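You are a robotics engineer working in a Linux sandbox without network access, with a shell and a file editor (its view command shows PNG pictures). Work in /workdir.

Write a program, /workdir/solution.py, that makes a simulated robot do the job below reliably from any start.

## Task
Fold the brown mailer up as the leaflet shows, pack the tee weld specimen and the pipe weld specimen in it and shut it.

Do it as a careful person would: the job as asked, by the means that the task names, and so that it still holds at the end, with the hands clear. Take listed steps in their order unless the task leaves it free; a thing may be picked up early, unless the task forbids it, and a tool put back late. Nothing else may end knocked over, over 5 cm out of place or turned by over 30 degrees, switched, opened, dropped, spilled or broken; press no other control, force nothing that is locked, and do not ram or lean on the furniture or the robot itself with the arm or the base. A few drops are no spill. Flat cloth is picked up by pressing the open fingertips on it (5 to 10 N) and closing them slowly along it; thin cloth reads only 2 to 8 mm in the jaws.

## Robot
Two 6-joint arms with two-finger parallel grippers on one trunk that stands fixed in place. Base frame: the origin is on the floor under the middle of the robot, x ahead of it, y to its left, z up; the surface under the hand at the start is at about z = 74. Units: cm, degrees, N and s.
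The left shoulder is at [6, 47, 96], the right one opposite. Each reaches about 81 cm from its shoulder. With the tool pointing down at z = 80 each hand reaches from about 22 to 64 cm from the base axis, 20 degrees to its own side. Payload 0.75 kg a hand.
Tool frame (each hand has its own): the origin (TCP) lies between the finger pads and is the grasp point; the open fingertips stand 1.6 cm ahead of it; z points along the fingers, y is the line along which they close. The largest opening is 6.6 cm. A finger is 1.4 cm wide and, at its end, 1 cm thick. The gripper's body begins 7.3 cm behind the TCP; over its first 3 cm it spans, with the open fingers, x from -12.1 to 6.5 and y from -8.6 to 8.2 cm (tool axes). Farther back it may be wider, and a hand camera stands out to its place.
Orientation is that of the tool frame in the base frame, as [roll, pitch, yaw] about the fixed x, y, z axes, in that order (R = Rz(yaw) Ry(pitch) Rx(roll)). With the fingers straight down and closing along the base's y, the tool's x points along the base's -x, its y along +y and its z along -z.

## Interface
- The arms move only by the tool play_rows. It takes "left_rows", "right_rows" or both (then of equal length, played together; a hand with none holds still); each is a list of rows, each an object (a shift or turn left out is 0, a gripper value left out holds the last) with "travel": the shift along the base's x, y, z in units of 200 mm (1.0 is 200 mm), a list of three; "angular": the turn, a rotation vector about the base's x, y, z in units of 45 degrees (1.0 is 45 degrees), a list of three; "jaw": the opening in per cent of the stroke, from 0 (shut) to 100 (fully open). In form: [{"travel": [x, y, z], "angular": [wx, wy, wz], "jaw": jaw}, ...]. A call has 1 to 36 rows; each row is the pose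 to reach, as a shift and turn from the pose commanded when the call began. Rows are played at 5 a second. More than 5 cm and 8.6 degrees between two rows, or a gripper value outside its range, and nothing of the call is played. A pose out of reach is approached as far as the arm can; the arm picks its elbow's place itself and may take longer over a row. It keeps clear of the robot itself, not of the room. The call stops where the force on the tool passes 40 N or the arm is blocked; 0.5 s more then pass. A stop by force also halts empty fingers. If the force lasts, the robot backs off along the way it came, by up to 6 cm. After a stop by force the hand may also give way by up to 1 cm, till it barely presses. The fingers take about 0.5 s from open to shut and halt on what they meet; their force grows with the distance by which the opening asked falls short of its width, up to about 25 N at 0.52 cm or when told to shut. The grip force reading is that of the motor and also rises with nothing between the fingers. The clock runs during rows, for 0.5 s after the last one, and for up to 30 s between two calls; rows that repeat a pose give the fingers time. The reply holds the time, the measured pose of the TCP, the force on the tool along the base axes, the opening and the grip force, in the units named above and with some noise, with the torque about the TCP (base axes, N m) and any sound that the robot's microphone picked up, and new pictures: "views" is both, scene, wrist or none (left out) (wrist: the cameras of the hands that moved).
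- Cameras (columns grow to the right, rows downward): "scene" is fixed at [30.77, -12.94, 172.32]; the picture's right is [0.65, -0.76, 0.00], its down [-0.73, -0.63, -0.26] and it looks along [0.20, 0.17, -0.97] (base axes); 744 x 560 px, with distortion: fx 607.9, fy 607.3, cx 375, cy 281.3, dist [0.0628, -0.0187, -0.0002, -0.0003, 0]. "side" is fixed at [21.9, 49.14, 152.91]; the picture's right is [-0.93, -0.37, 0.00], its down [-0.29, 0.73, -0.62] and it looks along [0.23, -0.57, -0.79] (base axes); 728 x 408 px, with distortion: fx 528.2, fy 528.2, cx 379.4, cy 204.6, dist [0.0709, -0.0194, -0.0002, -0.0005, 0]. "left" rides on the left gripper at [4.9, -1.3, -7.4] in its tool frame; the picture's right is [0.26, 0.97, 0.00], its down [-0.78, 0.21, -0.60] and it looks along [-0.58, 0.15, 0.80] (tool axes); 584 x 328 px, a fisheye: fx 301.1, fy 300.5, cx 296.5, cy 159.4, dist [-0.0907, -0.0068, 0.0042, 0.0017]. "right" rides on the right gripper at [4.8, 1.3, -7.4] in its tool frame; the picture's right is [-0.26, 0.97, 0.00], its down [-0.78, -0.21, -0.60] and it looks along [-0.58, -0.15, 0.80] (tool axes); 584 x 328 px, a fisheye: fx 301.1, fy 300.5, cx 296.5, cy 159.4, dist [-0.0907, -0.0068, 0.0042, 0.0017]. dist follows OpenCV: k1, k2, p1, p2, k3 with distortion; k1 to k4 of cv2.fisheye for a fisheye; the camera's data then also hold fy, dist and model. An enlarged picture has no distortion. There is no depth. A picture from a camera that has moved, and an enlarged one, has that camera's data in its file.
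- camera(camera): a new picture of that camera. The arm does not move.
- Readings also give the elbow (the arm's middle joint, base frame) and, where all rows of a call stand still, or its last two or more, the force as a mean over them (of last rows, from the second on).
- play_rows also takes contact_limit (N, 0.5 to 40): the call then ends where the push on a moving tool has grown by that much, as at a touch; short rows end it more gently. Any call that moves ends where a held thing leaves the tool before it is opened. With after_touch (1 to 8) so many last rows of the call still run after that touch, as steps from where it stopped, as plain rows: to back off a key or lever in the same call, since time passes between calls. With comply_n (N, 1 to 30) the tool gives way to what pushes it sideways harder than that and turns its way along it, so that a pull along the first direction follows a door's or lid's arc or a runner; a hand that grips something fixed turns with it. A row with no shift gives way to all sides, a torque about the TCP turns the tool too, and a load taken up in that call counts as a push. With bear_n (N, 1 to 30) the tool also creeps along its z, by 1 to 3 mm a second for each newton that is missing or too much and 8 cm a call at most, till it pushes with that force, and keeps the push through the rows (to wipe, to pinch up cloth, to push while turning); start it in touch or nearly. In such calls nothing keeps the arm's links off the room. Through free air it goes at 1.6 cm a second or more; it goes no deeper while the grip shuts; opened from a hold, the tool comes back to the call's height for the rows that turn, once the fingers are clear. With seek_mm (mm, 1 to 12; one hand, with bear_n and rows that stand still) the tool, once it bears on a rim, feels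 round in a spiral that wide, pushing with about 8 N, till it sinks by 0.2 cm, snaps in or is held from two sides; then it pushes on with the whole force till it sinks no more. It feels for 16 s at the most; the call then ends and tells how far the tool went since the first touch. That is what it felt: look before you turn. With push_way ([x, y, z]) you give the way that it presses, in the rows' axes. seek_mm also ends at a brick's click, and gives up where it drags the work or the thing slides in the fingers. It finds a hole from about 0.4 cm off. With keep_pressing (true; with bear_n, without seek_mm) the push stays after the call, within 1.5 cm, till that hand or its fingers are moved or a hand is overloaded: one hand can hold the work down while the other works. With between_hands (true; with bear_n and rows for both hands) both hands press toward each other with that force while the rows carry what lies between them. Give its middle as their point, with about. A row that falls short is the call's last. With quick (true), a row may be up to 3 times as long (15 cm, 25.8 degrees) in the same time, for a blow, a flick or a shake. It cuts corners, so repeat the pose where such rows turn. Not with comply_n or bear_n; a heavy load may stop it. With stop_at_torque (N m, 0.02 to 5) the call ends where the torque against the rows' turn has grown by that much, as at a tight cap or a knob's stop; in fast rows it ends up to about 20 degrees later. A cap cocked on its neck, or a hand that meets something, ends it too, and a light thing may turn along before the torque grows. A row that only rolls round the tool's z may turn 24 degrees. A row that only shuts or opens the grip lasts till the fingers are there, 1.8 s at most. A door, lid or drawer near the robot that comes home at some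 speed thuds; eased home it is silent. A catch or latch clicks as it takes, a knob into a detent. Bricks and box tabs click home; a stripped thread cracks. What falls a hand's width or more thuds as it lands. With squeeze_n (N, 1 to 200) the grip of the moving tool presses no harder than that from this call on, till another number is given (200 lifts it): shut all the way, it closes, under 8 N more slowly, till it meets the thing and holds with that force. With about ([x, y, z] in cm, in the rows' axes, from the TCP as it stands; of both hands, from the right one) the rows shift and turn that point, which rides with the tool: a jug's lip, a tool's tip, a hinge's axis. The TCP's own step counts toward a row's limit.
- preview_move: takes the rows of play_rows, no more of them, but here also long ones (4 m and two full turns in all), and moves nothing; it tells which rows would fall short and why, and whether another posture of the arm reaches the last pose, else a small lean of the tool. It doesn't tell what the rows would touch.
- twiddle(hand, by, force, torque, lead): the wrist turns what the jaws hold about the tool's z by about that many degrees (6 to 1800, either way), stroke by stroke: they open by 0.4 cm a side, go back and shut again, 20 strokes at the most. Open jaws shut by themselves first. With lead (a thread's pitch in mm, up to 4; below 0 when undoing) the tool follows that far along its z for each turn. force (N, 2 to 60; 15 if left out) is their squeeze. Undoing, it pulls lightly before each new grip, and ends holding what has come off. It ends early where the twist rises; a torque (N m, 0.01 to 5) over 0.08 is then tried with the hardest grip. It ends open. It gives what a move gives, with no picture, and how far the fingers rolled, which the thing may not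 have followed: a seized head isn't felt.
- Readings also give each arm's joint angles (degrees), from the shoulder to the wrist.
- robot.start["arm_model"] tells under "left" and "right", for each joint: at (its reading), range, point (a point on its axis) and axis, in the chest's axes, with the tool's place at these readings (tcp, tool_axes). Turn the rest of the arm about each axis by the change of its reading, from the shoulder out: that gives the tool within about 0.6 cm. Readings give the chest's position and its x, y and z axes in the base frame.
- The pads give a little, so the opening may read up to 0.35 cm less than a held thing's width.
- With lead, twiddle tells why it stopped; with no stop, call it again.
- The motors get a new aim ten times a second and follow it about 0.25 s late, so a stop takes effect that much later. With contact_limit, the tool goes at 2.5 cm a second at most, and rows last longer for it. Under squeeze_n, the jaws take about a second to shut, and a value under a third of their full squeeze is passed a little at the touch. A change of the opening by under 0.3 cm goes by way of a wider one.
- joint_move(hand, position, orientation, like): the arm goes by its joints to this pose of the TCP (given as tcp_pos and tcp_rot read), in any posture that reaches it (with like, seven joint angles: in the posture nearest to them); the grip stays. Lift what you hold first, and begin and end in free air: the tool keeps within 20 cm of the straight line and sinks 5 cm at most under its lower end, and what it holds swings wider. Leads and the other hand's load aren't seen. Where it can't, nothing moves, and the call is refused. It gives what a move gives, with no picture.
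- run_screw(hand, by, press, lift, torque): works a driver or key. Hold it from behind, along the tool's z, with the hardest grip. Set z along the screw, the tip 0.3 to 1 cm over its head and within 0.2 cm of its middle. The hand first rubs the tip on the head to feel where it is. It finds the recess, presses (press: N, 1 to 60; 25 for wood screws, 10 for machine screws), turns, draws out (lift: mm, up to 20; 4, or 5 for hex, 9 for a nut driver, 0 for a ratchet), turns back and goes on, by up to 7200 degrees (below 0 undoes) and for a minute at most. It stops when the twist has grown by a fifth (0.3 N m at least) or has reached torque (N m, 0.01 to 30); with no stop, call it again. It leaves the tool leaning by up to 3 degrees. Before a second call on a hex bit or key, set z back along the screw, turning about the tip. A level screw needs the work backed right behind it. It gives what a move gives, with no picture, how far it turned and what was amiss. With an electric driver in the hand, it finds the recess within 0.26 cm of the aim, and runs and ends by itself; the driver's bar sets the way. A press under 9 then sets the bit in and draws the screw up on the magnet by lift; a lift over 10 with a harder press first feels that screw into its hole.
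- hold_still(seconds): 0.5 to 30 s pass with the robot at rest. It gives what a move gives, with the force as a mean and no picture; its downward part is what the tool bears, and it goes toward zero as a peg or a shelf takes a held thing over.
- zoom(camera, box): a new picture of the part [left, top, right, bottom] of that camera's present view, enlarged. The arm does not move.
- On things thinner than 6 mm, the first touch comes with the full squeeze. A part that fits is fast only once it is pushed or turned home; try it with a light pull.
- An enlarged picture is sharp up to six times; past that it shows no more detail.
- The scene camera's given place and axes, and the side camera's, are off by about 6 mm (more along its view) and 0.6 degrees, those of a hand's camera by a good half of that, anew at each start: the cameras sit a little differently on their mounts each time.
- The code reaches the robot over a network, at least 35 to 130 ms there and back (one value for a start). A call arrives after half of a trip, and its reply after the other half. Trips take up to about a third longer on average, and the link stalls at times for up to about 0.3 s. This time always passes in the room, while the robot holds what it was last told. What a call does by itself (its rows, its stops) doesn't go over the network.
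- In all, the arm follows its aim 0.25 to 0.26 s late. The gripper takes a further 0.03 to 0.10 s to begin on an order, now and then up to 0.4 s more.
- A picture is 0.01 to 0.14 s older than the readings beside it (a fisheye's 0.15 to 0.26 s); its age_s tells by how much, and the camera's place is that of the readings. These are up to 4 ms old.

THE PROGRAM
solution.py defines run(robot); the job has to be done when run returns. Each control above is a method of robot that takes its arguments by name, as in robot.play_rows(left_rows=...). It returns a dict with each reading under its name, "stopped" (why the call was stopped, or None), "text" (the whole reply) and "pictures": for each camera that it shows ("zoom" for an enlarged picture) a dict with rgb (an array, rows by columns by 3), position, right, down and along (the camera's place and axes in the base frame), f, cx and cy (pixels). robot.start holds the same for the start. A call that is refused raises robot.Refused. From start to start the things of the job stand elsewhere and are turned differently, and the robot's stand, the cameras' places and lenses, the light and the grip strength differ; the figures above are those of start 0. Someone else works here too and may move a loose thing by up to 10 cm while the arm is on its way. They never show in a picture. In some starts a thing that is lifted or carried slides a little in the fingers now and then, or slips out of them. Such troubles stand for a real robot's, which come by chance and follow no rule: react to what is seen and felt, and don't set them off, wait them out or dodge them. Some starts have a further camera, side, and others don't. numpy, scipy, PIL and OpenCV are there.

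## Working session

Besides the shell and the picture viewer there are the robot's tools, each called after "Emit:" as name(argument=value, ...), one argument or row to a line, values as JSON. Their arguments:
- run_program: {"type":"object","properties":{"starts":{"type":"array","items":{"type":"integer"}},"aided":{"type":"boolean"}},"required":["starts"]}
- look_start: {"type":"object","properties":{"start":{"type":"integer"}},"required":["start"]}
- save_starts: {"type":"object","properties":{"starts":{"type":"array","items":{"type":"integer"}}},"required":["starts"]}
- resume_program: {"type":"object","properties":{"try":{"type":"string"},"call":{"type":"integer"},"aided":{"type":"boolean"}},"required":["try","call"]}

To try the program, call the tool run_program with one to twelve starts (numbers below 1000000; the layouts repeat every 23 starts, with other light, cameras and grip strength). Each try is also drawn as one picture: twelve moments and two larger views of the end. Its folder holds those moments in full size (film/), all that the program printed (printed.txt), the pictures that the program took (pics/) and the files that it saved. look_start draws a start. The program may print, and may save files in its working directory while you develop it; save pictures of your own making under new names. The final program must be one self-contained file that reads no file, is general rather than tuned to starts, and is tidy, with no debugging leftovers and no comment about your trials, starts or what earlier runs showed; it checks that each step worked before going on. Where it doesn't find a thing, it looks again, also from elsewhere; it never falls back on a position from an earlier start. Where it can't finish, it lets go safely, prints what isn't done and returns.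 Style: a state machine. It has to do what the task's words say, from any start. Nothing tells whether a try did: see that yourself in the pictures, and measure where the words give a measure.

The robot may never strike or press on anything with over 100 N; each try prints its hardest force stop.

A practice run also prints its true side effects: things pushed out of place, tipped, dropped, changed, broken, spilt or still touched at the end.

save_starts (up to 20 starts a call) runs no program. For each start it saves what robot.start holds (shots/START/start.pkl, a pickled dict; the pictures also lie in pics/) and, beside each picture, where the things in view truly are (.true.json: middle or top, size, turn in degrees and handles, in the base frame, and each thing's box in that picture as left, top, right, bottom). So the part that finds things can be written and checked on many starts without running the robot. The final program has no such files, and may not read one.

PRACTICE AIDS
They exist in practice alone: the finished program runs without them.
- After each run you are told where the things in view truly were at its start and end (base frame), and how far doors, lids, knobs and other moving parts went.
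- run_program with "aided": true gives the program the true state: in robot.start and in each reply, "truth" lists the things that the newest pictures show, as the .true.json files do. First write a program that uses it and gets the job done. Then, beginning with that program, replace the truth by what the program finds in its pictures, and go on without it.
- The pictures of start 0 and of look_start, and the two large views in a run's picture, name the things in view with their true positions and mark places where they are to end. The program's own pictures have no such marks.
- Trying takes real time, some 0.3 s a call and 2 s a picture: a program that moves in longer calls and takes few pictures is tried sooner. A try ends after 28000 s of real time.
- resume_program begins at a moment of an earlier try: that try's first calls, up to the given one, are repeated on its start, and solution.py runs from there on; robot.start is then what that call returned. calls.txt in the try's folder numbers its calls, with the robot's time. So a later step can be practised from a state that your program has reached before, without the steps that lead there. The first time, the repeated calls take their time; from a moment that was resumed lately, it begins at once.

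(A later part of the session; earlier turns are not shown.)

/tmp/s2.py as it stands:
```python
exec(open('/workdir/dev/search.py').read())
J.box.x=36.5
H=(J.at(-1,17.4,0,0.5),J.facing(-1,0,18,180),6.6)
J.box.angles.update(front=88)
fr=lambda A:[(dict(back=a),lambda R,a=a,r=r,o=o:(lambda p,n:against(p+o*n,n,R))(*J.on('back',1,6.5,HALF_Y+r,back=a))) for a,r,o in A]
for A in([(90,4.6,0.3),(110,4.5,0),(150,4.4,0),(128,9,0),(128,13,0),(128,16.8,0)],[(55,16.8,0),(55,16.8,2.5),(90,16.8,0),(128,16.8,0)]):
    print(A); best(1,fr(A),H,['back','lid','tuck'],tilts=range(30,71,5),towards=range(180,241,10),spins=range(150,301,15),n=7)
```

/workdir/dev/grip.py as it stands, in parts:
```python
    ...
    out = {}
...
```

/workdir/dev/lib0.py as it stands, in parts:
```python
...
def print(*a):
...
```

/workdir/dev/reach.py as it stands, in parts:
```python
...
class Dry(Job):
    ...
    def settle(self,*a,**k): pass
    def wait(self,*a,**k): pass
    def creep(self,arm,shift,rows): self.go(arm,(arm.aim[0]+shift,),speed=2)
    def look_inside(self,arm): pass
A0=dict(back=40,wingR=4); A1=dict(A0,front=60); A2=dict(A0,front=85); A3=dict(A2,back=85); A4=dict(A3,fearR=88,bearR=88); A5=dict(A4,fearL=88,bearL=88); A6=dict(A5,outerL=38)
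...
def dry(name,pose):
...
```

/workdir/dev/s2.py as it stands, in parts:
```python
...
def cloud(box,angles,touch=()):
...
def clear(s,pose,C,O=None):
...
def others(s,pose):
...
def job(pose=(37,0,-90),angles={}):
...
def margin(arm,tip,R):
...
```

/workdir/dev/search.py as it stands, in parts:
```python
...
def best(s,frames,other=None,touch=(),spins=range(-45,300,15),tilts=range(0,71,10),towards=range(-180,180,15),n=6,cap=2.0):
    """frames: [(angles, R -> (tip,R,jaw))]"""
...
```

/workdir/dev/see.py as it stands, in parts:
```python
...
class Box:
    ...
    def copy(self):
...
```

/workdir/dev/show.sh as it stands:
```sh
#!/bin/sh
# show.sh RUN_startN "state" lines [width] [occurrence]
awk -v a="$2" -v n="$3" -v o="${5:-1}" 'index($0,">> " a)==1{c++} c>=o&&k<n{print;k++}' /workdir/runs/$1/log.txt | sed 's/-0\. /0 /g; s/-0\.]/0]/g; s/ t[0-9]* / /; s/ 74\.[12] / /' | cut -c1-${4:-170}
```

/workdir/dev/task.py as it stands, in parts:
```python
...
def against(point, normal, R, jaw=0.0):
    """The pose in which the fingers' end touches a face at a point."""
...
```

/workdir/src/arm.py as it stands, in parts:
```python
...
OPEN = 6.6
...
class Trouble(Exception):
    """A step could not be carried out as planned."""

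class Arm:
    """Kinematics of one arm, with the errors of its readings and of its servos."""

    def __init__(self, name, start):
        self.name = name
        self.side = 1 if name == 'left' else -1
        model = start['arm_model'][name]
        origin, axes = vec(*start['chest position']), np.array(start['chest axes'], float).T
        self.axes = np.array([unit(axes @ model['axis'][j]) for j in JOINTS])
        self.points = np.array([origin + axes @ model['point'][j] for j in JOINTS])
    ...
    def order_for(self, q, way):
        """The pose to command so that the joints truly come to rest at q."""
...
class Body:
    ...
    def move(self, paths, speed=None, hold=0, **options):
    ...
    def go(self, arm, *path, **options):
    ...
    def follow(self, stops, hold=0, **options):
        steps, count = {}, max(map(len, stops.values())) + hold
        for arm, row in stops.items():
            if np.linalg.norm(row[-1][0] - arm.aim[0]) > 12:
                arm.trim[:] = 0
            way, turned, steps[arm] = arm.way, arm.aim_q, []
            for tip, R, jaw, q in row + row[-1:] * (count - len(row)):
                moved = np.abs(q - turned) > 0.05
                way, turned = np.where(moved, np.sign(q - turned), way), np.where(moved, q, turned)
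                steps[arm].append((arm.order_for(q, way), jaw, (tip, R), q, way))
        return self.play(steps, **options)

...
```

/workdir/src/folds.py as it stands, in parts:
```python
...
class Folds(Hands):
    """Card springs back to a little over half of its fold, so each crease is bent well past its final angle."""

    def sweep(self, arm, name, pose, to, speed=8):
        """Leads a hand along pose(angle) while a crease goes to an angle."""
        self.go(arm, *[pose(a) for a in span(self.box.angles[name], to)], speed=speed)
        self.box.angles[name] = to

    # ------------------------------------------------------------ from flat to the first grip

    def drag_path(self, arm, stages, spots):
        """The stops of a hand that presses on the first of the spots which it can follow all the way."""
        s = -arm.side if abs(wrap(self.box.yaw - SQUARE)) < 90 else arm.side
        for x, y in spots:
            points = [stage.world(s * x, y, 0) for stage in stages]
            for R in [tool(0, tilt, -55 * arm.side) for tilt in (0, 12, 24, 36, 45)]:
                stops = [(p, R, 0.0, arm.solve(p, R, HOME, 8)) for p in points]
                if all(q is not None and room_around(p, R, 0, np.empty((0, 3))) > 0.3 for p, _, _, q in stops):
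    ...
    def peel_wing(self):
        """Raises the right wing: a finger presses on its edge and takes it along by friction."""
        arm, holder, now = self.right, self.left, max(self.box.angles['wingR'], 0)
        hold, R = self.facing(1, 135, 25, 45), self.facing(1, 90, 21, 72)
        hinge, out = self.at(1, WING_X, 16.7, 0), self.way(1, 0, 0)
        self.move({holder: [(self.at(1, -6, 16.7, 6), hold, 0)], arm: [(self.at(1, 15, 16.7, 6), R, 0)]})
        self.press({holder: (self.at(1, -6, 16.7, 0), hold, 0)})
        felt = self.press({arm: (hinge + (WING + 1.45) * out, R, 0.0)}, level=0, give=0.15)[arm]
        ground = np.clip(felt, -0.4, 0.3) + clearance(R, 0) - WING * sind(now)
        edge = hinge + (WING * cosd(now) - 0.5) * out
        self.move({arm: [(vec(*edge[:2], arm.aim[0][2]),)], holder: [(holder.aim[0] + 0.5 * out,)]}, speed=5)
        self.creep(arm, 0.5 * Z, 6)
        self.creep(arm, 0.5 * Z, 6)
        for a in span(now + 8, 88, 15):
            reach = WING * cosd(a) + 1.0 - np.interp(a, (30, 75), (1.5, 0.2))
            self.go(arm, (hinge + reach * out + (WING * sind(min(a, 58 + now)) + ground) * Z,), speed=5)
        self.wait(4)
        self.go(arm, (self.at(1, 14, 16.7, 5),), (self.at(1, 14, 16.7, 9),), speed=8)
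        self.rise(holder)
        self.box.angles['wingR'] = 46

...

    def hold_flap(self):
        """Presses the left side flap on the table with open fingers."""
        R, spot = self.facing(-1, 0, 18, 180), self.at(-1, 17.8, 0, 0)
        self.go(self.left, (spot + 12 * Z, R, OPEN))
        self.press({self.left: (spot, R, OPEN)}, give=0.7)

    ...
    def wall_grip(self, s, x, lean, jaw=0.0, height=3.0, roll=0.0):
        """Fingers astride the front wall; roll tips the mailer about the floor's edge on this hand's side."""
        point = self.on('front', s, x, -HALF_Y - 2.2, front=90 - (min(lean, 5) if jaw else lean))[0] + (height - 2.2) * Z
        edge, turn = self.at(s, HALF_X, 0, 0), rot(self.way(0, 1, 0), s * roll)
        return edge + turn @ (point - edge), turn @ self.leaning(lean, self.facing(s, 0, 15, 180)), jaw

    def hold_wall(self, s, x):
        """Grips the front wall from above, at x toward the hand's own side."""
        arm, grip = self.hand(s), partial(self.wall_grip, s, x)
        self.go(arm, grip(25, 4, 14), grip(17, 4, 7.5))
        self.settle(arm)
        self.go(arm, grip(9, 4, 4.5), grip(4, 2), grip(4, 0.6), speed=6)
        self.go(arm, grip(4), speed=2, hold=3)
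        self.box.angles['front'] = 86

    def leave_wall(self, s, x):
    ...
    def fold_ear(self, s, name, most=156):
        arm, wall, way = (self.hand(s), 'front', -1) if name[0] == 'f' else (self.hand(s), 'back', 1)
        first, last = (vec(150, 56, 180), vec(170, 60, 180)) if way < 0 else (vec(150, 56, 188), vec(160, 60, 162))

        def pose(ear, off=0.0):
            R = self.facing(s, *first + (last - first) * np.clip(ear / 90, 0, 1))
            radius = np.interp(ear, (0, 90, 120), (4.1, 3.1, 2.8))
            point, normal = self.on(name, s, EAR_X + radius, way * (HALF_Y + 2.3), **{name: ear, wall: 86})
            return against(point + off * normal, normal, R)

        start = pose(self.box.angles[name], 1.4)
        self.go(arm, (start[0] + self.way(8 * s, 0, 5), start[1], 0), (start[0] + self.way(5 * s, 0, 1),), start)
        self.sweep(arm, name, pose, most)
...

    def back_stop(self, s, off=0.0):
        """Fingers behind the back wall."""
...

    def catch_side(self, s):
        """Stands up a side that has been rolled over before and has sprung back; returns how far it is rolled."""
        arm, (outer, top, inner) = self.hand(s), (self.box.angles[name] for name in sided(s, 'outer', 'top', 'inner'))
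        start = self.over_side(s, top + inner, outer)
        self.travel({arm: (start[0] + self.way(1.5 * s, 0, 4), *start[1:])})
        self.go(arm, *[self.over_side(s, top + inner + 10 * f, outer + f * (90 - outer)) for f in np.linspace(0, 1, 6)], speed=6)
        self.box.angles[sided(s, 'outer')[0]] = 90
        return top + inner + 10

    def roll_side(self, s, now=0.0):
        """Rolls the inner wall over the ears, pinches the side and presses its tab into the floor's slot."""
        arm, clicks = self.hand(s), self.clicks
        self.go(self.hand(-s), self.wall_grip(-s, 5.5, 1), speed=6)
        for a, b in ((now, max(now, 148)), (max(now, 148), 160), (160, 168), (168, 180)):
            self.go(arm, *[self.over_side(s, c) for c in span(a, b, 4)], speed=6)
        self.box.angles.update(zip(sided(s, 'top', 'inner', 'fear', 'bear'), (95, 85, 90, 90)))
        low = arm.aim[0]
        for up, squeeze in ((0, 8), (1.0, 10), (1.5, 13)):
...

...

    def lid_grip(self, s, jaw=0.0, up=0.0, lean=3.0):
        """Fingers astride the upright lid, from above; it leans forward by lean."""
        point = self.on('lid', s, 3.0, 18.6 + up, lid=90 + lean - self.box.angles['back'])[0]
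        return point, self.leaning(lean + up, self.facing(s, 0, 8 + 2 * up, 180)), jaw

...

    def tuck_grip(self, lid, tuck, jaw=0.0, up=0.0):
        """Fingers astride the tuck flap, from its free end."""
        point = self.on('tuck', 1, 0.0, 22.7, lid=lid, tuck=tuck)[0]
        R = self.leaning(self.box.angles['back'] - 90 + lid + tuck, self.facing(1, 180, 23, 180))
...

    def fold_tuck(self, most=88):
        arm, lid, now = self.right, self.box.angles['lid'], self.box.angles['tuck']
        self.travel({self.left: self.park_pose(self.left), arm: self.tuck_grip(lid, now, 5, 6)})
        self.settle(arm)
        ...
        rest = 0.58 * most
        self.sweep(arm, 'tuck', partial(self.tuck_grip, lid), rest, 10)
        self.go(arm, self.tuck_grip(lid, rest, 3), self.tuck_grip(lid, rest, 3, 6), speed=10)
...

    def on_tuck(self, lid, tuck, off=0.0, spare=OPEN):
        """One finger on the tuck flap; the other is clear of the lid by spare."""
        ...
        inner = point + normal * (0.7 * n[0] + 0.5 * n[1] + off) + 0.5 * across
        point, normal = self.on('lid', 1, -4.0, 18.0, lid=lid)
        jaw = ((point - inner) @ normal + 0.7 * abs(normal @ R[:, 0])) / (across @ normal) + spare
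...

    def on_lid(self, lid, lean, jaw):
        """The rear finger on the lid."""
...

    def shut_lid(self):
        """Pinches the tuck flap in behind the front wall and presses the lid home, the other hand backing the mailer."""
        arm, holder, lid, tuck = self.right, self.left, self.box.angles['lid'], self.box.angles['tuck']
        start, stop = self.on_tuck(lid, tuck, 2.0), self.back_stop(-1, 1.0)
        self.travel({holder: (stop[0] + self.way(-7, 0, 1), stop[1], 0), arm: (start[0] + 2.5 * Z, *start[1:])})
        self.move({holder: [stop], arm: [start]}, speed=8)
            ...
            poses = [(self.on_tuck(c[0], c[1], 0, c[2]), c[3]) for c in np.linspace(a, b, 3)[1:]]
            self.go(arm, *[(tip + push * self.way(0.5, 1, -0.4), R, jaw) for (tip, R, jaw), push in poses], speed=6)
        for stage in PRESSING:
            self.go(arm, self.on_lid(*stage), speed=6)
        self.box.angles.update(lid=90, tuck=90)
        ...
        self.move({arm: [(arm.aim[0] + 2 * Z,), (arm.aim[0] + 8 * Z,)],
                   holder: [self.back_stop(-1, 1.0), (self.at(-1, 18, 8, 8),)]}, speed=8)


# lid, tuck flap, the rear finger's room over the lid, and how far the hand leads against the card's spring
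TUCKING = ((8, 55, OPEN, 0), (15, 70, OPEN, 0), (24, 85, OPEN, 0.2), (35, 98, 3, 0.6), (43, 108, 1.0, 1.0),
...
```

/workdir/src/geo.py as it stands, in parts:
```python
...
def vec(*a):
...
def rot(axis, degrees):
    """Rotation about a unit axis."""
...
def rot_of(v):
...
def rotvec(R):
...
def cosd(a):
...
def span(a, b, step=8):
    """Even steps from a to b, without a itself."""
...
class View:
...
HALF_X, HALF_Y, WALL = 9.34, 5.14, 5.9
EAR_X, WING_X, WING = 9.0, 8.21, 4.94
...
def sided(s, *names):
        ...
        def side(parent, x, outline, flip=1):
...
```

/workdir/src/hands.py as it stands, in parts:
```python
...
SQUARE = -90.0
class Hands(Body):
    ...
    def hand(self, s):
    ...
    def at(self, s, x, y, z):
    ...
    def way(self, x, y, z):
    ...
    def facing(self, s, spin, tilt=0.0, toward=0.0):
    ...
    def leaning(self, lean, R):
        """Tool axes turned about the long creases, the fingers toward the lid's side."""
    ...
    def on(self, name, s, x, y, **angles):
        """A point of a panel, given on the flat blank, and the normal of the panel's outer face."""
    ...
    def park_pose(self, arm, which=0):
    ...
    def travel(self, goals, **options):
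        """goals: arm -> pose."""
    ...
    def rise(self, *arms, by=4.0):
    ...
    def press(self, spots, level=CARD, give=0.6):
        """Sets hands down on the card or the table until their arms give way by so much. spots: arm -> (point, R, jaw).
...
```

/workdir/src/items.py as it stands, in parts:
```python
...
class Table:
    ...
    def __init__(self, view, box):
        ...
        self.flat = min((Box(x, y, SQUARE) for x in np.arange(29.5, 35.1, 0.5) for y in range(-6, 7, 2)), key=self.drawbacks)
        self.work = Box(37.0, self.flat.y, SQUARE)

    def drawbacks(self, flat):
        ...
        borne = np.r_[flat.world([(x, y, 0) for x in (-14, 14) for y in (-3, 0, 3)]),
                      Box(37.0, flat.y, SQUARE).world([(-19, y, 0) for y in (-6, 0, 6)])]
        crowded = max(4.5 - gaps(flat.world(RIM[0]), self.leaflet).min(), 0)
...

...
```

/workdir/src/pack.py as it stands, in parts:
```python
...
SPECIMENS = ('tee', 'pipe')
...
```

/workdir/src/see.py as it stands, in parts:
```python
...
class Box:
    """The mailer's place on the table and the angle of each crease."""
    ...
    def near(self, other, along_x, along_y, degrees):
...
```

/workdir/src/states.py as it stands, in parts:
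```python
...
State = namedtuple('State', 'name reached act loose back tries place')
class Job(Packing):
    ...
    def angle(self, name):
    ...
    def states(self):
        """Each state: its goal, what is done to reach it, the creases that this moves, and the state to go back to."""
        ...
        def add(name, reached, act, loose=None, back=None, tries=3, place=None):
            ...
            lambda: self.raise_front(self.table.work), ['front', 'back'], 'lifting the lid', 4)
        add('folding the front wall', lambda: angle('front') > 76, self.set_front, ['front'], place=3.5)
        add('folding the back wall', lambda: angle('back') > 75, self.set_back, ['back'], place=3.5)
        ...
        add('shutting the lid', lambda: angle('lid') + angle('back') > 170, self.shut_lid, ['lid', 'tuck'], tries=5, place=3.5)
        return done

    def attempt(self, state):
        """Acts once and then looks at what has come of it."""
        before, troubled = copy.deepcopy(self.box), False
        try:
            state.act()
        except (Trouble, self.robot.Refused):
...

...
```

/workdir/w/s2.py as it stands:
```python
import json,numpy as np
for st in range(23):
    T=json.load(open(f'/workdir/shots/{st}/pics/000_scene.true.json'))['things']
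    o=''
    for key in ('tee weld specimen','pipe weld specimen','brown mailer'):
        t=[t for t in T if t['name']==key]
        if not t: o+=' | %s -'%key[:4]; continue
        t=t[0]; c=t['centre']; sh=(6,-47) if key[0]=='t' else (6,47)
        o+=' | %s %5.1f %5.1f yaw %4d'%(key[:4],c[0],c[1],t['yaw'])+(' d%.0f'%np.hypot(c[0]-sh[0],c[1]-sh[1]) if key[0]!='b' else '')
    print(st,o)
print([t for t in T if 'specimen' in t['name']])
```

```bash
cd /workdir; dev/show.sh 057_start52 "locking the right" 36 190 1 | tail -33; dev/show.sh 057_start31 "locking the right" 27 190 1 | tail -21
```

```text
  hold_wall #307 l[-5.5 -5.3 3.2] e[0. 0. 0.1] g0.2 |
  straighten_back.travel #308 r[14.6 7.9 4.5] e[0.3 -0.2 -0.2] g0.0 |
  straighten_back #309 r[7.3 7.9 3.4] e[0. -0.2 -0.3] g0.0 |
  straighten_back #310 r[7.4 6.3 4.1] e[0.1 0.4 -0.2] g0.0 | back=85 front=87
  straighten_back #311 r[15.3 8.1 4.7] e[0 0. 0.] g0.0 | back=81
  raise_side.travel #312 r[23.8 -1.7 1.5] e[-0.4 0.3 0.] g0.0 |
  raise_side #313 l[-5.9 -5.3 3.9] e[0.2 0. 0.1] g0.2 | box(37.9 0.5 75.7 -93 10)
  raise_side #314 r[20.2 -2.1 1.1] e[0 -0.1 0] g0.0 |
  raise_side #315 l[-5.4 -5.1 3.3] e[0.1 0.2 0.1] g0.2 | box(38.2 0.5 -92 0) innerR=4 topR=5 outerR=10 back=80
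  raise_side.sweep #316 r[10.7 -1.6 9.9] e[0.2 0.4 0] g0.0 | bearR=88 outerR=85 fearR=89
  roll_side #317 l[-5.4 -5.2 3.2] e[0.1 0. 0.1] g0.2 | box(37.9 0.4 -93 0) front=88
  roll_side #319 r[7.8 -1.9 2.5] e[-0.1 0.1 0.2] g3.7 | innerR=79 topR=66 outerR=90
  roll_side #320 r[8. -1.9 1.3] e[-0.2 0.1 0.1] g3.0 | innerR=84 topR=74
  roll_side #321 r[8.5 -1.8 1.3] e[0 0.2 0.] g2.2 | innerR=95
!! #322 stopped in row 3 (right hand): the held thing left the tool; the commanded pose is now the []
  roll_side #324 r[9. -1.9 1.3] e[0.1 0.1 -0.1] g0.9 | bearR=90 innerR=112 topR=67
  roll_side #325 r[9.1 -1.9 1.4] e[0.1 0.1 -0.1] g0.9 |
  roll_side #326 r[9.1 -1.9 1.4] e[0.1 0.1 -0.1] g0.9 |
  roll_side #327 r[8.9 -1.6 1.3] e[-0.1 0.4 1.1] g0.9 F23 |
  roll_side #328 r[9.3 -2. 1.7] e[0.3 0. -0.7] g0.9 | box(37.9 0.1 74.3 -93 1)
  roll_side #329 r[9.3 -1.9 1.7] e[0.3 0.1 -0.7] g0.9 |
  roll_side #330 r[9. -1.8 1.3] e[0. 0.2 0.6] g0.9 | box(38.1 0.5 -93 0)
  roll_side #331 r[9.5 -2.1 1.9] e[0.5 -0.1 -1.] g0.9 | box(37.7 -0.1 74.5 -93 2)
  roll_side #332 r[9.5 -2.1 2.] e[0.5 -0.1 -0.9] g0.9 | innerR=114 topR=66
  roll_side #333 r[9. -1.7 1.3] e[0. 0.3 0.3] g0.9 | box(38.1 0.4 74.3 -93 1)
  roll_side #334 r[8.9 -3.1 8.9] e[-0.1 0 0.] g2.5 | bearR=86 innerR=68 topR=39 outerR=52 fearR=86
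  roll_side.travel #335 r[22.1 -3.6 19.1] e[-0.1 0. 0.1] g6.6 |
  leave_wall #336 l[-5.5 -5.2 14.5] e[0. 0.2 0.4] g4.0 | front=85
  look.travel #337 r[22.1 -3.7 19.1] e[-0.1 -0.1 0.1] g6.6 l[-21.7 -5.1 19.5] e[0.1 0.3 0.5] g6.6 |
LOOK #341 q[0.69] (38.1 -0.2 -93) outerR=51 innerR=54 | err topR+12 innerR-14
!! not reached: locking the right side
>> locking the right side #341 t701
  hold_wall #342 l[-5.6 -5.1 8.1] e[-0.1 0.2 0.5] g4.0 |
  straighten_back #349 r[7.5 6.1 4.1] e[0.2 0.2 -0.2] g0.0 | back=85
  straighten_back #350 r[15.3 7.8 4.7] e[0 0. -0.2] g0.0 |
  raise_side.travel #351 r[24.2 -1.9 1.2] e[0 0.1 -0.2] g0.0 |
  raise_side #352 l[-6.2 -5.5 3.9] e[-0.1 -0.2 0.1] g0.2 | box(38.4 -5.6 75.8 -90 10)
  raise_side #353 r[20.2 -2. 1.2] e[0. 0 0.] g0.0 |
  raise_side #354 l[-5.6 -5.4 3.4] e[-0.1 -0.1 0.2] g0.2 | box(38.6 -5.6 -89 0) outerR=9 topR=4 innerR=4
  raise_side.sweep #355 r[10.7 -1.8 9.9] e[0.2 0.2 0] g0.0 | box(38.5 -5.7 74.3 -89 2) outerR=85
  roll_side #356 l[-5.6 -5.4 3.3] e[-0.1 -0.2 0.2] g0.2 | box(38.4 -5.7 -90 0) front=89
  roll_side #358 r[8. -1.7 2.4] e[0. 0.3 0.2] g3.5 | bearR=91 outerR=90 topR=97 innerR=48
  roll_side #359 r[8.2 -1.9 1.4] e[0 0.1 0.1] g3.0 | innerR=58
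  roll_side #360 r[8.5 -1.7 1.4] e[-0.1 0.3 0.1] g2.3 | topR=85 innerR=79
  roll_side #361 r[9.1 -1.6 1.4] e[0.1 0.4 0.] g0.9 | box(38.7 -5.5 -89 0) topR=72 innerR=108
  roll_side #362 r[9.1 -1.6 1.4] e[0.1 0.4 0.] g0.9 |
  roll_side #363 r[9.1 -1.6 1.5] e[0.1 0.4 0.] g0.9 |
   sound #364 heard: click
  roll_side #364 r[9.1 -1.5 0.7] e[0.1 0.5 0.4] g1.0 | topR=82 innerR=98
  roll_side #365 r[8.8 -3.1 8.1] e[-0.1 0. -0.1] g2.5 |
  roll_side.travel #366 r[21. -4.4 19.2] e[-0.1 0.3 0.2] g6.6 |
  leave_wall #367 l[-5.7 -5.6 14.3] e[-0.2 -0.2 0.1] g4.0 |
  look.travel #368 r[21.1 -4.5 19.1] e[-0.1 0.1 0.1] g6.6 l[-22.6 -4.2 19.] e[0.2 0.1 0.] g6.6 |
LOOK #372 q[0.63] (38.7 -5.9 -89) outerR=90 innerR=91 | err
```

```bash
cd /workdir
python3 - <<'EOF'
import re
def sub(f,a,b,n=1):
    s=open(f).read(); assert s.count(a)>=1,(f,a); open(f,'w').write(s.replace(a,b) if n==0 else s.replace(a,b,n))
F='src/folds.py'
sub('src/arm.py','''class Arm:
''','''def one_row(a, b):
    """The pose b, or as much of the way from a to it as a row may go."""
    turn = rotvec(b[1] @ a[1].T)
    share = 1 / max(1, np.linalg.norm(b[0] - a[0]) / 4.6, np.degrees(np.linalg.norm(turn)) / 8.3)
    return a[0] + share * (b[0] - a[0]), rot_of(share * turn) @ a[1]


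class Arm:
''')
sub('src/arm.py','''            way, turned, steps[arm] = arm.way, arm.aim_q, []
''','''            order, way, turned, steps[arm] = arm.order, arm.way, arm.aim_q, []
''')
sub('src/arm.py','''                steps[arm].append((arm.order_for(q, way), jaw, (tip, R), q, way))
''','''                order = one_row(order, arm.order_for(q, way))
                steps[arm].append((order, jaw, (tip, R), q, way))
''')
s=open(F).read()
a=s.index('    def hold_flap(self):'); b=s.index('    def hold_wall(self')
s=s[:a]+'''    def nearer(self):
        """The side whose hand is nearer to the mailer."""
        return 1 if self.box.y < 0.5 else -1

    def hold_down(self, s, spot, R, jaw):
        self.go(self.hand(s), (spot + 12 * Z, R, jaw))
        self.press({self.hand(s): (spot, R, jaw)}, give=0.7)

    def set_front(self, most=158):
        s = self.nearer()
        arm, R = self.hand(s), self.facing(s, 105, 20, 172)

        def pose(front, off=0.0):
            point, normal = self.on('front', s, 2.4, -HALF_Y - np.interp(front, (90, 125), (4.9, 4.4)), front=front)
            if front < 90:
                point, normal = point - self.way(0, cosd(front), 0), self.way(0, -1, 0)
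            return against(point + off * normal, normal, R)

        self.hold_down(-s, self.at(-s, 4.7, 3.2, 0), self.facing(-s, 0, 20, 165), 0.0)
        start = pose(self.box.angles['front'], 1.3)
        self.go(arm, (start[0] + self.way(3 * s, 0, 9), R, 0), start)
        self.sweep(arm, 'front', pose, most)
        self.go(arm, (arm.aim[0] - 0.3 * Z,), speed=2)
        self.wait(15)
        self.sweep(arm, 'front', pose, 70, 12)
        self.box.angles['front'] = 86
        self.rise(*self.arms.values(), by=10)

    def set_back(self, most=158):
        s = self.nearer()
        arm = self.hand(s)

        def pose(back, r=16.8, off=0.0):
            R = self.facing(s, 190, 58, np.interp(r, (12, 16.8), (216, np.interp(back, (45, 100), (178, 195)))))
            point, normal = self.on('back', s, 6.2, HALF_Y + r, back=back)
            return against(point + off * normal, normal, R)

        self.hold_down(-s, self.at(-s, 17.8, 0, 0), self.facing(-s, 0, 18, 180), OPEN)
        start = pose(self.box.angles['back'], off=2.5)
        self.go(arm, (self.at(s, 20, -4, 16), start[1], 0), (start[0] + self.way(8 * s, 0, 0),), start)
        self.sweep(arm, 'back', pose, 128)
        self.go(arm, *[pose(128, r) for r in span(16.8, 4.9, 1)], speed=8)
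        self.sweep(arm, 'back', partial(pose, r=4.9), most)
        for _ in range(2):
            self.go(arm, (arm.aim[0] - self.way(0, 0.25, 0.7),), speed=2)
        self.wait(16)
        self.sweep(arm, 'back', partial(pose, r=4.5), 89, 10)
        self.box.angles['back'] = 86
        self.go(arm, (arm.aim[0] + self.way(11 * s, 2, 2),), (self.at(s, 21, 0, 10),))
        self.rise(self.hand(-s), by=12)

    def wall_grip(self, s, x, lean, jaw=0.0, height=3.0, roll=0.0):
        """Fingers astride the front wall; roll tips the mailer about the floor's edge on this hand's side."""
        point = self.on('front', s, x, -HALF_Y - 2.2, front=90 - (min(lean, 5) if jaw else lean))[0] + (height - 2.2) * Z
        edge, turn = self.at(s, HALF_X, 0, 0), rot(self.way(0, 1, 0), s * roll)
        R = self.leaning(lean, self.facing(s, 1.6 * max(lean - 4, 0), 15, 180))
        return edge + turn @ (point - edge), turn @ R, jaw

'''+s[b:]
a=s.index('    def catch_side(self'); b=s.index('    def roll_side(self')
s=s[:a]+'''    def catch_side(self, s):
        """Stands up a side that has been rolled over before and has sprung back; returns how far it is rolled."""
        arm, (outer, top, inner) = self.hand(s), sided(s, 'outer', 'top', 'inner')

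        def pose(angle, off=0.0):
            R = self.facing(s, 270, np.interp(angle, (55, 90), (60, 26)), 180)
            out = R[:, 1] * np.sign(R[:, 1] @ self.way(s, 0, 0))
            point, normal = self.on(outer, s, HALF_X + 4.6, -2, **{outer: angle})
            return point + (0.8 + off) * normal - out * (OPEN / 2 + 0.5), R, OPEN

        start = pose(self.box.angles[outer], 0.8)
        self.travel({arm: (start[0] - 5 * start[1][:, 2], *start[1:])})
        self.go(arm, start, speed=8)
        self.sweep(arm, outer, pose, 91, 6)
        return self.box.angles[top] + self.box.angles[inner] + 10

'''+s[b:]
a=s.index('    def lid_grip(self'); b=s.index('    def tuck_grip(self')
s=s[:a]+'''    def lid_grip(self, s, jaw=0.0, up=0.0, x=3.0):
        """Fingers astride the upright lid, from above."""
        return self.on('lid', s, x, 18.6 + up)[0], self.leaning(3 + up, self.facing(s, 0, 8 + 2 * up, 180)), jaw

    def fold_wing(self, s, most=176):
        arm, holder, name, grip = self.hand(s), self.hand(-s), sided(s, 'wing')[0], partial(self.lid_grip, -s)

        def pose(wing, off=0.0):
            R = self.facing(s, 150, 62, np.interp(wing, (0, 90), (188, 162)))
            point, normal = self.on(name, s, WING_X + np.interp(wing, (0, 90, 120), (4.3, 3.4, 3.1)), 17.0, **{name: wing})
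            return against(point + off * normal, normal, R)

        self.travel({holder: grip(OPEN, 3.5, 19)})
        self.go(holder, grip(OPEN, 3.5), speed=12)
        self.settle(holder)
        self.go(holder, grip(OPEN, 0.5), speed=8)
        self.box.angles['lid'] = 93 - self.box.angles['back']
        self.go(holder, grip(0.8), speed=6)
        self.go(holder, grip(), speed=2, hold=3)
        self.check_grip(holder, 'lid')
        start = pose(self.box.angles[name], 1.4)
        self.travel({arm: (start[0] + self.way(5 * s, 0, 0), start[1], 0)})
        self.go(arm, start)
        self.sweep(arm, name, pose, most)
        self.wait(7)
        self.sweep(arm, name, pose, 80, 10)
        self.box.angles[name] = 92
        self.go(arm, (self.at(s, 20, 0, 14),))
        self.go(holder, grip(5), grip(5, 3.5), grip(5, 3.5, 19), speed=12)
        self.box.angles['lid'] = 3

'''+s[b:]
s=s.replace('''    # ------------------------------------------------------------ from flat to the first grip
''','''    def check_grip(self, arm, what):
        if not 0.1 < arm.gap < 0.8:
            raise Trouble('the %s is not in the fingers' % what)

    # ------------------------------------------------------------ from flat to the first grip
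''')
s=s.replace('''        self.go(arm, grip(4), speed=2, hold=3)
''','''        self.go(arm, grip(4), speed=2, hold=3)
        self.check_grip(arm, 'front wall')
''')
a=s.index('    def tuck_grip(self'); b=s.index('# lid, tuck flap, the rear')
t=s[a:b]
t=t.replace('def tuck_grip(self, lid','def tuck_grip(self, s, lid').replace("self.on('tuck', 1,","self.on('tuck', s,").replace("self.on('lid', 1,","self.on('lid', s,").replace('self.facing(1,','self.facing(s,')
t=t.replace('def on_tuck(self, lid','def on_tuck(self, s, lid').replace('def on_lid(self, lid','def on_lid(self, s, lid')
t=t.replace('''        arm, lid, now = self.right, self.box.angles['lid'], self.box.angles['tuck']
        self.travel({self.left: self.park_pose(self.left), arm''','''        s, lid, now = self.nearer(), self.box.angles['lid'], self.box.angles['tuck']
        arm, grip = self.hand(s), partial(self.tuck_grip, s)
        self.travel({self.hand(-s): self.park_pose(self.hand(-s)), arm''').replace('partial(self.tuck_grip, lid)','partial(grip, lid)').replace('self.tuck_grip(lid','grip(lid')
t=t.replace('''speed=2, hold=3)
        self.box.angles['back'] += 2''','''speed=2, hold=3)
        self.check_grip(arm, 'tuck flap')
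        self.box.angles['back'] += 2''')
t=t.replace('''        arm, holder, lid, tuck = self.right, self.left, self.box.angles['lid'], self.box.angles['tuck']
''','''        s, lid, tuck = -self.nearer(), self.box.angles['lid'], self.box.angles['tuck']
        arm, holder, on_tuck, on_lid = self.hand(s), self.hand(-s), partial(self.on_tuck, s), partial(self.on_lid, s)
''').replace('self.on_tuck(','on_tuck(').replace('self.on_lid(','on_lid(').replace('back_stop(-1','back_stop(-s').replace('self.way(-7, 0, 1)','self.way(-7 * s, 0, 1)').replace('self.way(0.5, 1','self.way(0.5 * s, 1').replace('self.at(-1, 18','self.at(-s, 18')
s=s[:a]+t+s[b:]
open(F,'w').write(s)
EOF
grep -ho "g0\.[0-9]" runs/057_start*/log.txt | sort | uniq -c; grep -h "hold_wall.*g0\.[0-4]" runs/057*/log.txt | grep -o "g0\.[0-9]" | sort | uniq -c
POSES='[(36,0,-90),(39,0,-96),(39,0,-84),(34,0,-96),(34,0,-84),(39,4,-90),(39,-4,-90),(36,7,-90),(36,-7,-90),(39,7,-90),(39,-7,-90)]' python3 dev/reach.py
```

```text
    799 g0.0
      4 g0.1
     52 g0.2
     82 g0.3
      3 g0.4
      8 g0.5
     17 g0.6
     18 g0.7
     21 g0.8
     68 g0.9
     10 g0.2
     23 g0.3
raise_front   15    6   13   15   20   12  -20   10  -20    5  -20 |  left hand cannot reach [51.1 -3.  89.1] | raise_front:1393 l j2=54
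set_front     26   21   24   26   28   18   18   18   17   14   14 | hold_down:1419 l j2=54 | hold_down:1419 l j2=43
set_back      10   10  -20   18    8    8    8   15   15   10   10 | right hand cannot reach [59.9 -4.  82.1] | set_back:1459 r j2=59
earsR        -20  -20  -20  -20  -20  -20  -20  -20  -20  -20  -20 | the front wall is not in the fingers | the front wall is not in the fingers
earsL        -20  -20  -20  -20  -20  -20  -20  -20  -20  -20  -20 | the front wall is not in the fingers | the front wall is not in the fingers
startL       -20  -20  -20  -20  -20  -20  -20  -20  -20  -20  -20 | the front wall is not in the fingers | the front wall is not in the fingers
lockR        -20  -20  -20  -20  -20  -20  -20  -20  -20  -20  -20 | the front wall is not in the fingers | the front wall is not in the fingers
relockR      -20  -20  -20  -20  -20  -20  -20  -20  -20  -20  -20 | the front wall is not in the fingers | the front wall is not in the fingers
lockL        -20  -20  -20  -20  -20  -20  -20  -20  -20  -20  -20 | the front wall is not in the fingers | the front wall is not in the fingers
wingR        -20  -20  -20  -20  -20  -20  -20  -20  -20  -20  -20 |  left hand cannot reach [42.4 -4.  88.1] | the lid is not in the fingers
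wingL        -20  -20  -20  -20  -20  -20  -20  -20  -20  -20  -20 | right hand cannot reach [42.4  4.  88.1] | the lid is not in the fingers
tuck         -20  -20  -20  -20  -20  -20  -20  -20  -20  -20  -20 | right hand cannot reach [46.4 -1.6 97.1] | the tuck flap is not in the fingers
shut          10   11   -2   17    8  -20  -20  -20  -20  -20  -20 |  left hand cannot reach [45.1 -8.  97.5] | shut_lid:1686 r j2=58
slide        -20  -20  -20  -20  -20  -20  -20  -20  -20  -20  -20 | the front wall is not in the fingers | the front wall is not in the fingers
```

```bash
cd /workdir; sed -i 's/    def look_inside(self,arm): pass/    def look_inside(self,arm): pass\n    def check_grip(self,*a): pass/' dev/reach.py
export POSES='[(36,0,-90),(39,0,-96),(39,0,-84),(34,0,-96),(34,0,-84),(39,4,-90),(39,-4,-90),(36,7,-90),(36,-7,-90),(39,7,-90),(39,-7,-90)]'; python3 dev/reach.py earsR earsL startL lockR relockR lockL slide | cut -c1-130
export POSES='[(35,0,-90),(37,0,-96),(37,0,-84),(33,0,-96),(33,0,-84),(37,2.5,-90),(37,-2.5,-90),(35,3,-90),(35,-3,-90),(39,0,-90)]'; python3 dev/reach.py wingR wingL tuck shut| cut -c1-130; sed -i 's/s, lid, tuck = -self.nearer()/s, lid, tuck = self.nearer()/' src/folds.py;  python3 dev/reach.py shut| cut -c1-130
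```

```text
earsR          7    5   14   -1   10   14   10   11    4   15    9 | fold_ear:1509 r j6=-171 | fold_ear:1509 r j6=-163
earsL          7   14    5   10   -1   10   14    4   11    9   15 | fold_ear:1509 l j6=-171 | fold_ear:1509 l j6=-163
startL        20   11   22   13   12   11   24    7   29    6   29 | raise_side:1565 l j6=-164 | raise_side:1565 l j6=-150
lockR         10   11   -2   12    8    1    8    4    7   -3    6 | straighten_back:1524 r j2=71 | straighten_back:1524 r j2=58
relockR      -20  -20  -20  -20  -20  -20  -20  -20  -20  -20  -20 | ht hand cannot reach [ 34.  -13.6  80.4] | right hand cannot 
lockL         20   10   26   13   19   11   22    7   21    6   18 | roll_side:1594 l j6=-164 | raise_side:1565 l j6=-150
slide         26   28   21   28   14   28   28   28   28   28   28 | hold_wall:1476 l j6=156 | hold_wall:1476 l j6=144
wingR         29   24   25   17   22   30   20   30   23   22 | fold_wing:1633 r j6=-153 | fold_wing:1631 r j6=-141
wingL         29   25   24   22   17   21   30   23   30   22 | fold_wing:1633 l j6=-153 | fold_wing:1633 l j6=-141
tuck          28   24   15   28   29   29   29   32   32   14 | fold_tuck:1648 r j3=36 | fold_tuck:1650 r j2=40
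shut          11   13    2   18    9   10   10   13   13    5 | shut_lid:1686 r j2=66 | shut_lid:1686 r j2=57
shut          11    2   13    9   18    7    6    9    9    5 | shut_lid:1686 l j2=66 | shut_lid:1686 l j2=57
```

```bash
cd /workdir; python3 - <<'EOF'
F='src/folds.py'
s=open(F).read()
def sub(a,b):
    global s
    assert a in s,a; s=s.replace(a,b)
sub("R = self.facing(s, 270, np.interp(angle, (55, 90), (60, 26)), 180)","R = self.facing(s, np.interp(angle, (55, 90), (248, 265)), np.interp(angle, (55, 90), (31, 22)), 180)")
sub("HALF_X + 4.6, -2, **{outer: angle})","HALF_X + 5.1, -2, **{outer: angle})")
sub("""        start = pose(self.box.angles[outer], 0.8)
        self.travel({arm: (start[0] - 5 * start[1][:, 2], *start[1:])})
""","""        start = pose(self.box.angles[outer])
        self.travel({arm: (start[0] + self.way(8 * s, 0, 0.5), *start[1:])})
""")
sub("def pose(angle, off=0.0):\n            R = self.facing(s, np.interp(angle, (55","def pose(angle):\n            R = self.facing(s, np.interp(angle, (55")
sub("point + (0.8 + off) * normal - out","point + 0.7 * normal - out")
sub("return 1 if self.box.y < 0.5 else -1","return 1 if self.box.y < 2.5 else -1")
sub("vec(170, 60, 180)) if way","vec(160, 60, 180)) if way")
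# one-sided tuck and shut again
a=s.index('    def tuck_grip(self'); b=s.index('# lid, tuck flap, the rear')
t=s[a:b]
t=t.replace('(self, s, lid','(self, lid').replace("', s, ","', 1, ").replace('self.facing(s,','self.facing(1,')
t=t.replace('''        s, lid, now = self.nearer(), self.box.angles['lid'], self.box.angles['tuck']
        arm, grip = self.hand(s), partial(self.tuck_grip, s)
        self.travel({self.hand(-s): self.park_pose(self.hand(-s)), arm''','''        arm, grip, lid, now = self.right, self.tuck_grip, self.box.angles['lid'], self.box.angles['tuck']
        self.travel({self.left: self.park_pose(self.left), arm''')
t=t.replace('''        s, lid, tuck = self.nearer(), self.box.angles['lid'], self.box.angles['tuck']
        arm, holder, on_tuck, on_lid = self.hand(s), self.hand(-s), partial(self.on_tuck, s), partial(self.on_lid, s)
''','''        arm, holder, on_tuck, on_lid = self.right, self.left, self.on_tuck, self.on_lid
        lid, tuck = self.box.angles['lid'], self.box.angles['tuck']
''').replace('back_stop(-s','back_stop(-1').replace('self.way(-7 * s, 0, 1)','self.way(-7, 0, 1)').replace('self.way(0.5 * s, 1','self.way(0.5, 1').replace('self.at(-s, 18','self.at(-1, 18')
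s=s[:a]+t+s[b:]
open(F,'w').write(s)
EOF
cat > dev/cl.py <<'EOF'
"""cl.py step...: least clearances along a primitive (card angles as at the END of each call, so sweeps are approximate)"""
exec(open('/workdir/dev/s2.py').read())
pose=eval(__import__('os').environ.get('POSE','(36,0,-90)'))
for name in sys.argv[1:]:
    j=dry(name,pose); print(name,j.worst); best={}; n=0
    groups=[]
    for r in j.rows:
        if groups and groups[-1][0][:2]==r[:2] and groups[-1][0][3]==r[3] and groups[-1][0][4]==r[4]: groups[-1].append(r)
        else: groups.append([r])
    for g,nx in zip(groups,groups[1:]+groups[-1:]):
        for i,(fn,ln,poses,h,ang) in enumerate(g):
            f=(i+1)/len(g); a={k:ang[k]+f*(nx[0][4][k]-ang[k]) for k in ang}; s=1 if h=='right' else -1
            c=clear(s,poses[h],cloud(j.box,a),others(s,poses['left' if s>0 else 'right']))
            k=(fn,ln,h[0]); best[k]=min(best.get(k,(9,)),(round(float(c[0]),1),c[1],round(f,1)))
    print('   ','; '.join('%s:%d %s %s %s(%s)'%(*k,*v) for k,v in best.items() if v[0]<1.0))
EOF
python3 dev/cl.py set_front earsR relockR wingR lockL; export POSES='[(36,0,-90),(39,0,-96),(39,0,-84),(34,0,-96),(34,0,-84),(39,4,-90),(39,-4,-90),(36,7,-90),(36,-7,-90),(39,7,-90),(39,-7,-90)]'; python3 dev/reach.py earsR relockR set_back| cut -c1-150
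```

```text
set_front (np.float64(25.8864800327992), 'hold_down:1419 l j2=43')
    set_front:1433 r 0.9 fis/trunk(1.0); set_front:1434 r 0.7 tip/front(0.7); set_front:1435 r 0.4 tip/front(1.0); set_front:1437 r 0.8 tip/front(0.1); set_front:1439 l 0.6 fis/other(0.7); set_front:1439 r 0.5 bul/other(0.4)
earsR (np.float64(7.156380920250513), 'fold_ear:1509 r j6=-163')
    hold_wall:1476 l 0.1 roo/front(1.0); hold_wall:1477 l 0.1 roo/front(0.5); fold_ear:1509 r 0.6 tip/bearR(0.7); fold_ear:1511 r 0.6 tip/bearR(0.3)
relockR (np.float64(-1.8707741722717515), 'catch_side:1584 r j6=-172')
    hold_wall:1476 l 0.1 roo/front(1.0); hold_wall:1477 l 0.0 roo/front(0.5); straighten_back:1526 r 0.3 tip/back(1.0); catch_side:1585 r 0.0 tip/innerR(1.0); catch_side:1586 r 0.2 tip/innerR(0.2); roll_side:1592 l 0.1 roo/front(0.5); roll_side:1594 r -0.1 rai/other(0.7); roll_side:1598 r -0.4 roo/innerR(1.0); roll_side:1599 r -0.4 roo/innerR(1.0); roll_side:1600 r -0.4 roo/innerR(0.3); roll_side:1603 r 0.2 roo/topR(0.1)
wingR (np.float64(27.556732501964504), 'fold_wing:1623 l j2=41')
    fold_wing:1625 l 0.4 roo/tuck(1.0); fold_wing:1626 l -0.0 roo/tuck(1.0); fold_wing:1631 r 0.6 roo/lid(1.0); fold_wing:1633 r 0.7 tip/wingR(0.1)
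lockL (np.float64(19.519220758203687), 'raise_side:1565 l j6=-150')
    hold_wall:1476 r 0.1 roo/front(1.0); hold_wall:1477 r 0.0 roo/front(0.5); raise_side:1561 l 0.4 tip/innerL(1.0); raise_side:1565 l -0.1 tip/innerL(0.1); roll_side:1592 r 0.1 roo/front(0.5); roll_side:1594 l -0.1 rai/other(0.8); roll_side:1598 l -0.4 roo/outerL(0.3); roll_side:1599 l -0.4 roo/outerL(1.0); roll_side:1600 l -0.4 roo/outerL(0.2); roll_side:1603 l 0.2 roo/outerL(0.1)
earsR          7    5   14   -1   10   14   10   11    4   15    9 | fold_ear:1509 r j6=-171 | fold_ear:1509 r j6=-163
relockR       -2    3   -2   -2   -5    1   -6    4  -20   -3  -20 | ht hand cannot reach [ 35.4 -17.   79.6] | catch_side:1584 r j6=-172
set_back      10   10  -20   18    8    8    8   15   15   10   10 | right hand cannot reach [59.9 -4.  82.1] | set_back:1459 r j2=59
```

```bash
cd /workdir; cat > w/t1.py <<'EOF'
exec(open('/workdir/dev/s2.py').read())
for pose in [(36,0,-90),(34,0,-96),(36,-7,-90)]:
  j=job(pose,A6); print(pose)
  for x in (17,9):
   print('  x',x,[(sp,tl,tw,(lambda r:None if r[1] is None else (round(r[1][5]),round(r[1][4])))(margin(j.right,j.at(1,x,-2,5.6),j.facing(1,sp,tl,tw)))) for sp,tl,tw in [(265,24,180),(250,26,180),(240,30,180),(255,30,195),(265,30,200),(265,22,180)]])
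  print('  ear',[(sp,tl,tw,(lambda r:None if r[1] is None else (round(r[1][5]),round(r[1][4])))(margin(j.right,j.at(1,7,y,2.5),j.facing(1,sp,tl,tw)))) for y,sp,tl,tw in [(-3,170,60,180),(-3,160,60,180),(3,160,60,162),(3,148,60,162),(3,160,60,168)]])
EOF
python3 w/t1.py
```

```text
(36, 0, -90)
  x 17 [(265, 24, 180, (-170, 31)), (250, 26, 180, (-160, 31)), (240, 30, 180, (-162, 31)), (255, 30, 195, (-169, 40)), (265, 30, 200, (-177, 44)), (265, 22, 180, (-165, 32))]
  x 9 [(265, 24, 180, (-154, 32)), (250, 26, 180, (-144, 31)), (240, 30, 180, (-145, 29)), (255, 30, 195, (-156, 40)), (265, 30, 200, (-165, 43)), (265, 22, 180, (-149, 34))]
  ear [(170, 60, 180, (-148, 49)), (160, 60, 180, (-138, 49)), (160, 60, 162, (-161, 42)), (148, 60, 162, (-149, 42)), (160, 60, 168, (-149, 44))]
(34, 0, -96)
  x 17 [(265, 24, 180, (-163, 24)), (250, 26, 180, (-155, 23)), (240, 30, 180, (-161, 23)), (255, 30, 195, (-168, 33)), (265, 30, 200, (-175, 36)), (265, 22, 180, (-156, 25))]
  x 9 [(265, 24, 180, (-144, 26)), (250, 26, 180, (-135, 25)), (240, 30, 180, (-139, 22)), (255, 30, 195, (-152, 32)), (265, 30, 200, (-161, 36)), (265, 22, 180, (-138, 28))]
  ear [(170, 60, 180, (-157, 48)), (160, 60, 180, (-147, 48)), (160, 60, 162, (-169, 44)), (148, 60, 162, (-157, 44)), (160, 60, 168, (-159, 45))]
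(36, -7, -90)
  x 17 [(265, 24, 180, (176, 32)), (250, 26, 180, (-174, 33)), (240, 30, 180, (-174, 34)), (255, 30, 195, (-180, 43)), (265, 30, 200, (173, 46)), (265, 22, 180, (-179, 32))]
  x 9 [(265, 24, 180, (-168, 31)), (250, 26, 180, (-158, 31)), (240, 30, 180, (-160, 30)), (255, 30, 195, (-168, 40)), (265, 30, 200, (-176, 44)), (265, 22, 180, (-163, 32))]
  ear [(170, 60, 180, (-154, 54)), (160, 60, 180, (-144, 54)), (160, 60, 162, (-164, 49)), (148, 60, 162, (-152, 49)), (160, 60, 168, (-154, 50))]
```

```bash
cd /workdir; python3 - <<'EOF'
F='src/folds.py'
s=open(F).read()
def sub(a,b):
    global s
    assert a in s,a; s=s.replace(a,b)
sub("(248, 265)), np.interp(angle, (55, 90), (31, 22))","(236, 262)), np.interp(angle, (55, 90), (28, 22))")
sub("self.way(8 * s, 0, 0.5), *start","self.way(6 * s, 0, 0.5), *start")
sub("vec(160, 60, 180)) if way","vec(168, 60, 180)) if way")
sub("vec(160, 60, 162))","vec(153, 60, 164))")
sub("        self.rise(*self.arms.values(), by=10)\n","        self.move({arm: [(arm.aim[0] + self.way(3 * s, 0, 9),)], holder: [(holder.aim[0] + 10 * Z,)]}, speed=8)\n")
sub("arm, R = self.hand(s), self.facing(s, 105, 20, 172)","arm, holder, R = self.hand(s), self.hand(-s), self.facing(s, 105, 20, 172)")
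open(F,'w').write(s)
F='src/states.py'
s=open(F).read()
a=s.index("        add('folding the front wall'"); b=s.index("        return done")
s=s[:a]+'''        add('folding the front wall', lambda: angle('front') > 76, self.set_front, ['front'], place='work')
        add('folding the back wall', lambda: angle('back') > 75, self.set_back, ['back'], place='work')
        for s, side in ((1, 'right'), (-1, 'left')):
            ears = sided(s, 'fear', 'bear')
            add('folding the %s ears' % side, lambda ears=ears: min(map(angle, ears)) >= 76, partial(self.fold_ears, s),
                ears, place='work')
        add('raising the left side', lambda: angle('outerL') > 28, partial(self.start_side, -1), ['outerL'], place='work')
        for s, side in ((1, 'right'), (-1, 'left')):
            add('locking the %s side' % side, partial(self.locked, s), partial(self.lock_side, s),
                sided(s, 'outer', 'inner'), tries=4, place='work')
        for name in SPECIMENS:
            add('packing the %s specimen' % name, partial(self.in_box, name), partial(self.pack, name), [], tries=6,
                place='middle')
        for s, side in ((1, 'right'), (-1, 'left')):
            wing = sided(s, 'wing')
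            add('folding the %s wing' % side, lambda wing=wing: angle(wing[0]) > 80, partial(self.fold_wing, s), wing,
                place='middle')
        add('folding the tuck flap', lambda: angle('tuck') > 33, self.fold_tuck, ['tuck'], place='middle')
        add('shutting the lid', lambda: angle('lid') + angle('back') > 170, self.shut_lid, ['lid', 'tuck'], tries=5,
            place='middle')
'''+s[b:]
sub('''            if state.place and self.angle('lid') < 15 and not self.box.near(self.table.work, state.place, 3.5, 8) \\
                    and tries['sliding'] < 8:
                state = State('sliding', None, partial(self.slide, self.table.work), [], state.name, 8, None)
''','''            place = state.place and getattr(self.table, state.place)
            if place and self.angle('lid') < 15 and not self.box.near(place, 2.8, 3, 6.5) and tries['sliding'] < 10:
                state = State('sliding', None, partial(self.slide, place), [], state.name, 10, None)
''')
sub('''        before, troubled = copy.deepcopy(self.box), False
''','''        before, troubled = copy.deepcopy(self.box), False
        self.firm -= set(state.loose or ())
''')
open(F,'w').write(s)
F='src/items.py'
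s=open(F).read()
sub("self.work = Box(37.0, self.flat.y, SQUARE)","self.work, self.middle = Box(36.0, self.flat.y, SQUARE), Box(35.5, 0, SQUARE)")
sub("Box(37.0, flat.y, SQUARE)","Box(36.0, flat.y, SQUARE)")
open(F,'w').write(s)
EOF
grep -n "firm" src/*.py; export POSES='[(36,0,-90),(39,0,-96),(39,0,-84),(34,0,-96),(34,0,-84),(39,4,-90),(39,-4,-90),(36,7,-90),(36,-7,-90),(39,7,-90),(39,-7,-90)]'; python3 dev/reach.py earsR relockR | cut -c1-150; python3 dev/cl.py earsR
```

```text
src/fit.py:169:def see_box(views, guesses, loose, firm):
src/fit.py:172:    slack = [3, 3, 10] + [0.5 if k in firm else 8 if k.replace('top', 'inner') in loose else 4 for k in CREASES]
src/hands.py:20:        self.firm = {'topR', 'innerR', 'topL', 'innerL'}
src/hands.py:192:            firm = {name for name in self.firm if name.replace('top', 'inner') not in loose}
src/hands.py:193:            for doubtful in (loose, [name for name in CREASES if name not in firm and 'top' not in name]):
src/hands.py:194:                found.append(see_box(views, [self.box, *others], doubtful, firm))
src/states.py:104:        self.firm -= set(state.loose or ())
src/states.py:114:                self.firm.update(sided(s, 'outer', 'fear', 'bear'))
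earsR         18   16   14    9   11   17   17   19   14   15   10 | fold_ear:1509 r j6=-161 | fold_ear:1509 r j6=-152
relockR       10   11   -2   17    8    1    8    4    8   -3   10 | straighten_back:1524 r j2=71 | straighten_back:1524 r j2=58
earsR (np.float64(17.694517887498847), 'fold_ear:1509 r j6=-152')
    hold_wall:1476 l 0.1 roo/front(1.0); hold_wall:1477 l 0.1 roo/front(0.5); fold_ear:1509 r 0.2 bul/wingR(1.0); fold_ear:1511 r 0.3 bul/wingR(0.1)
```

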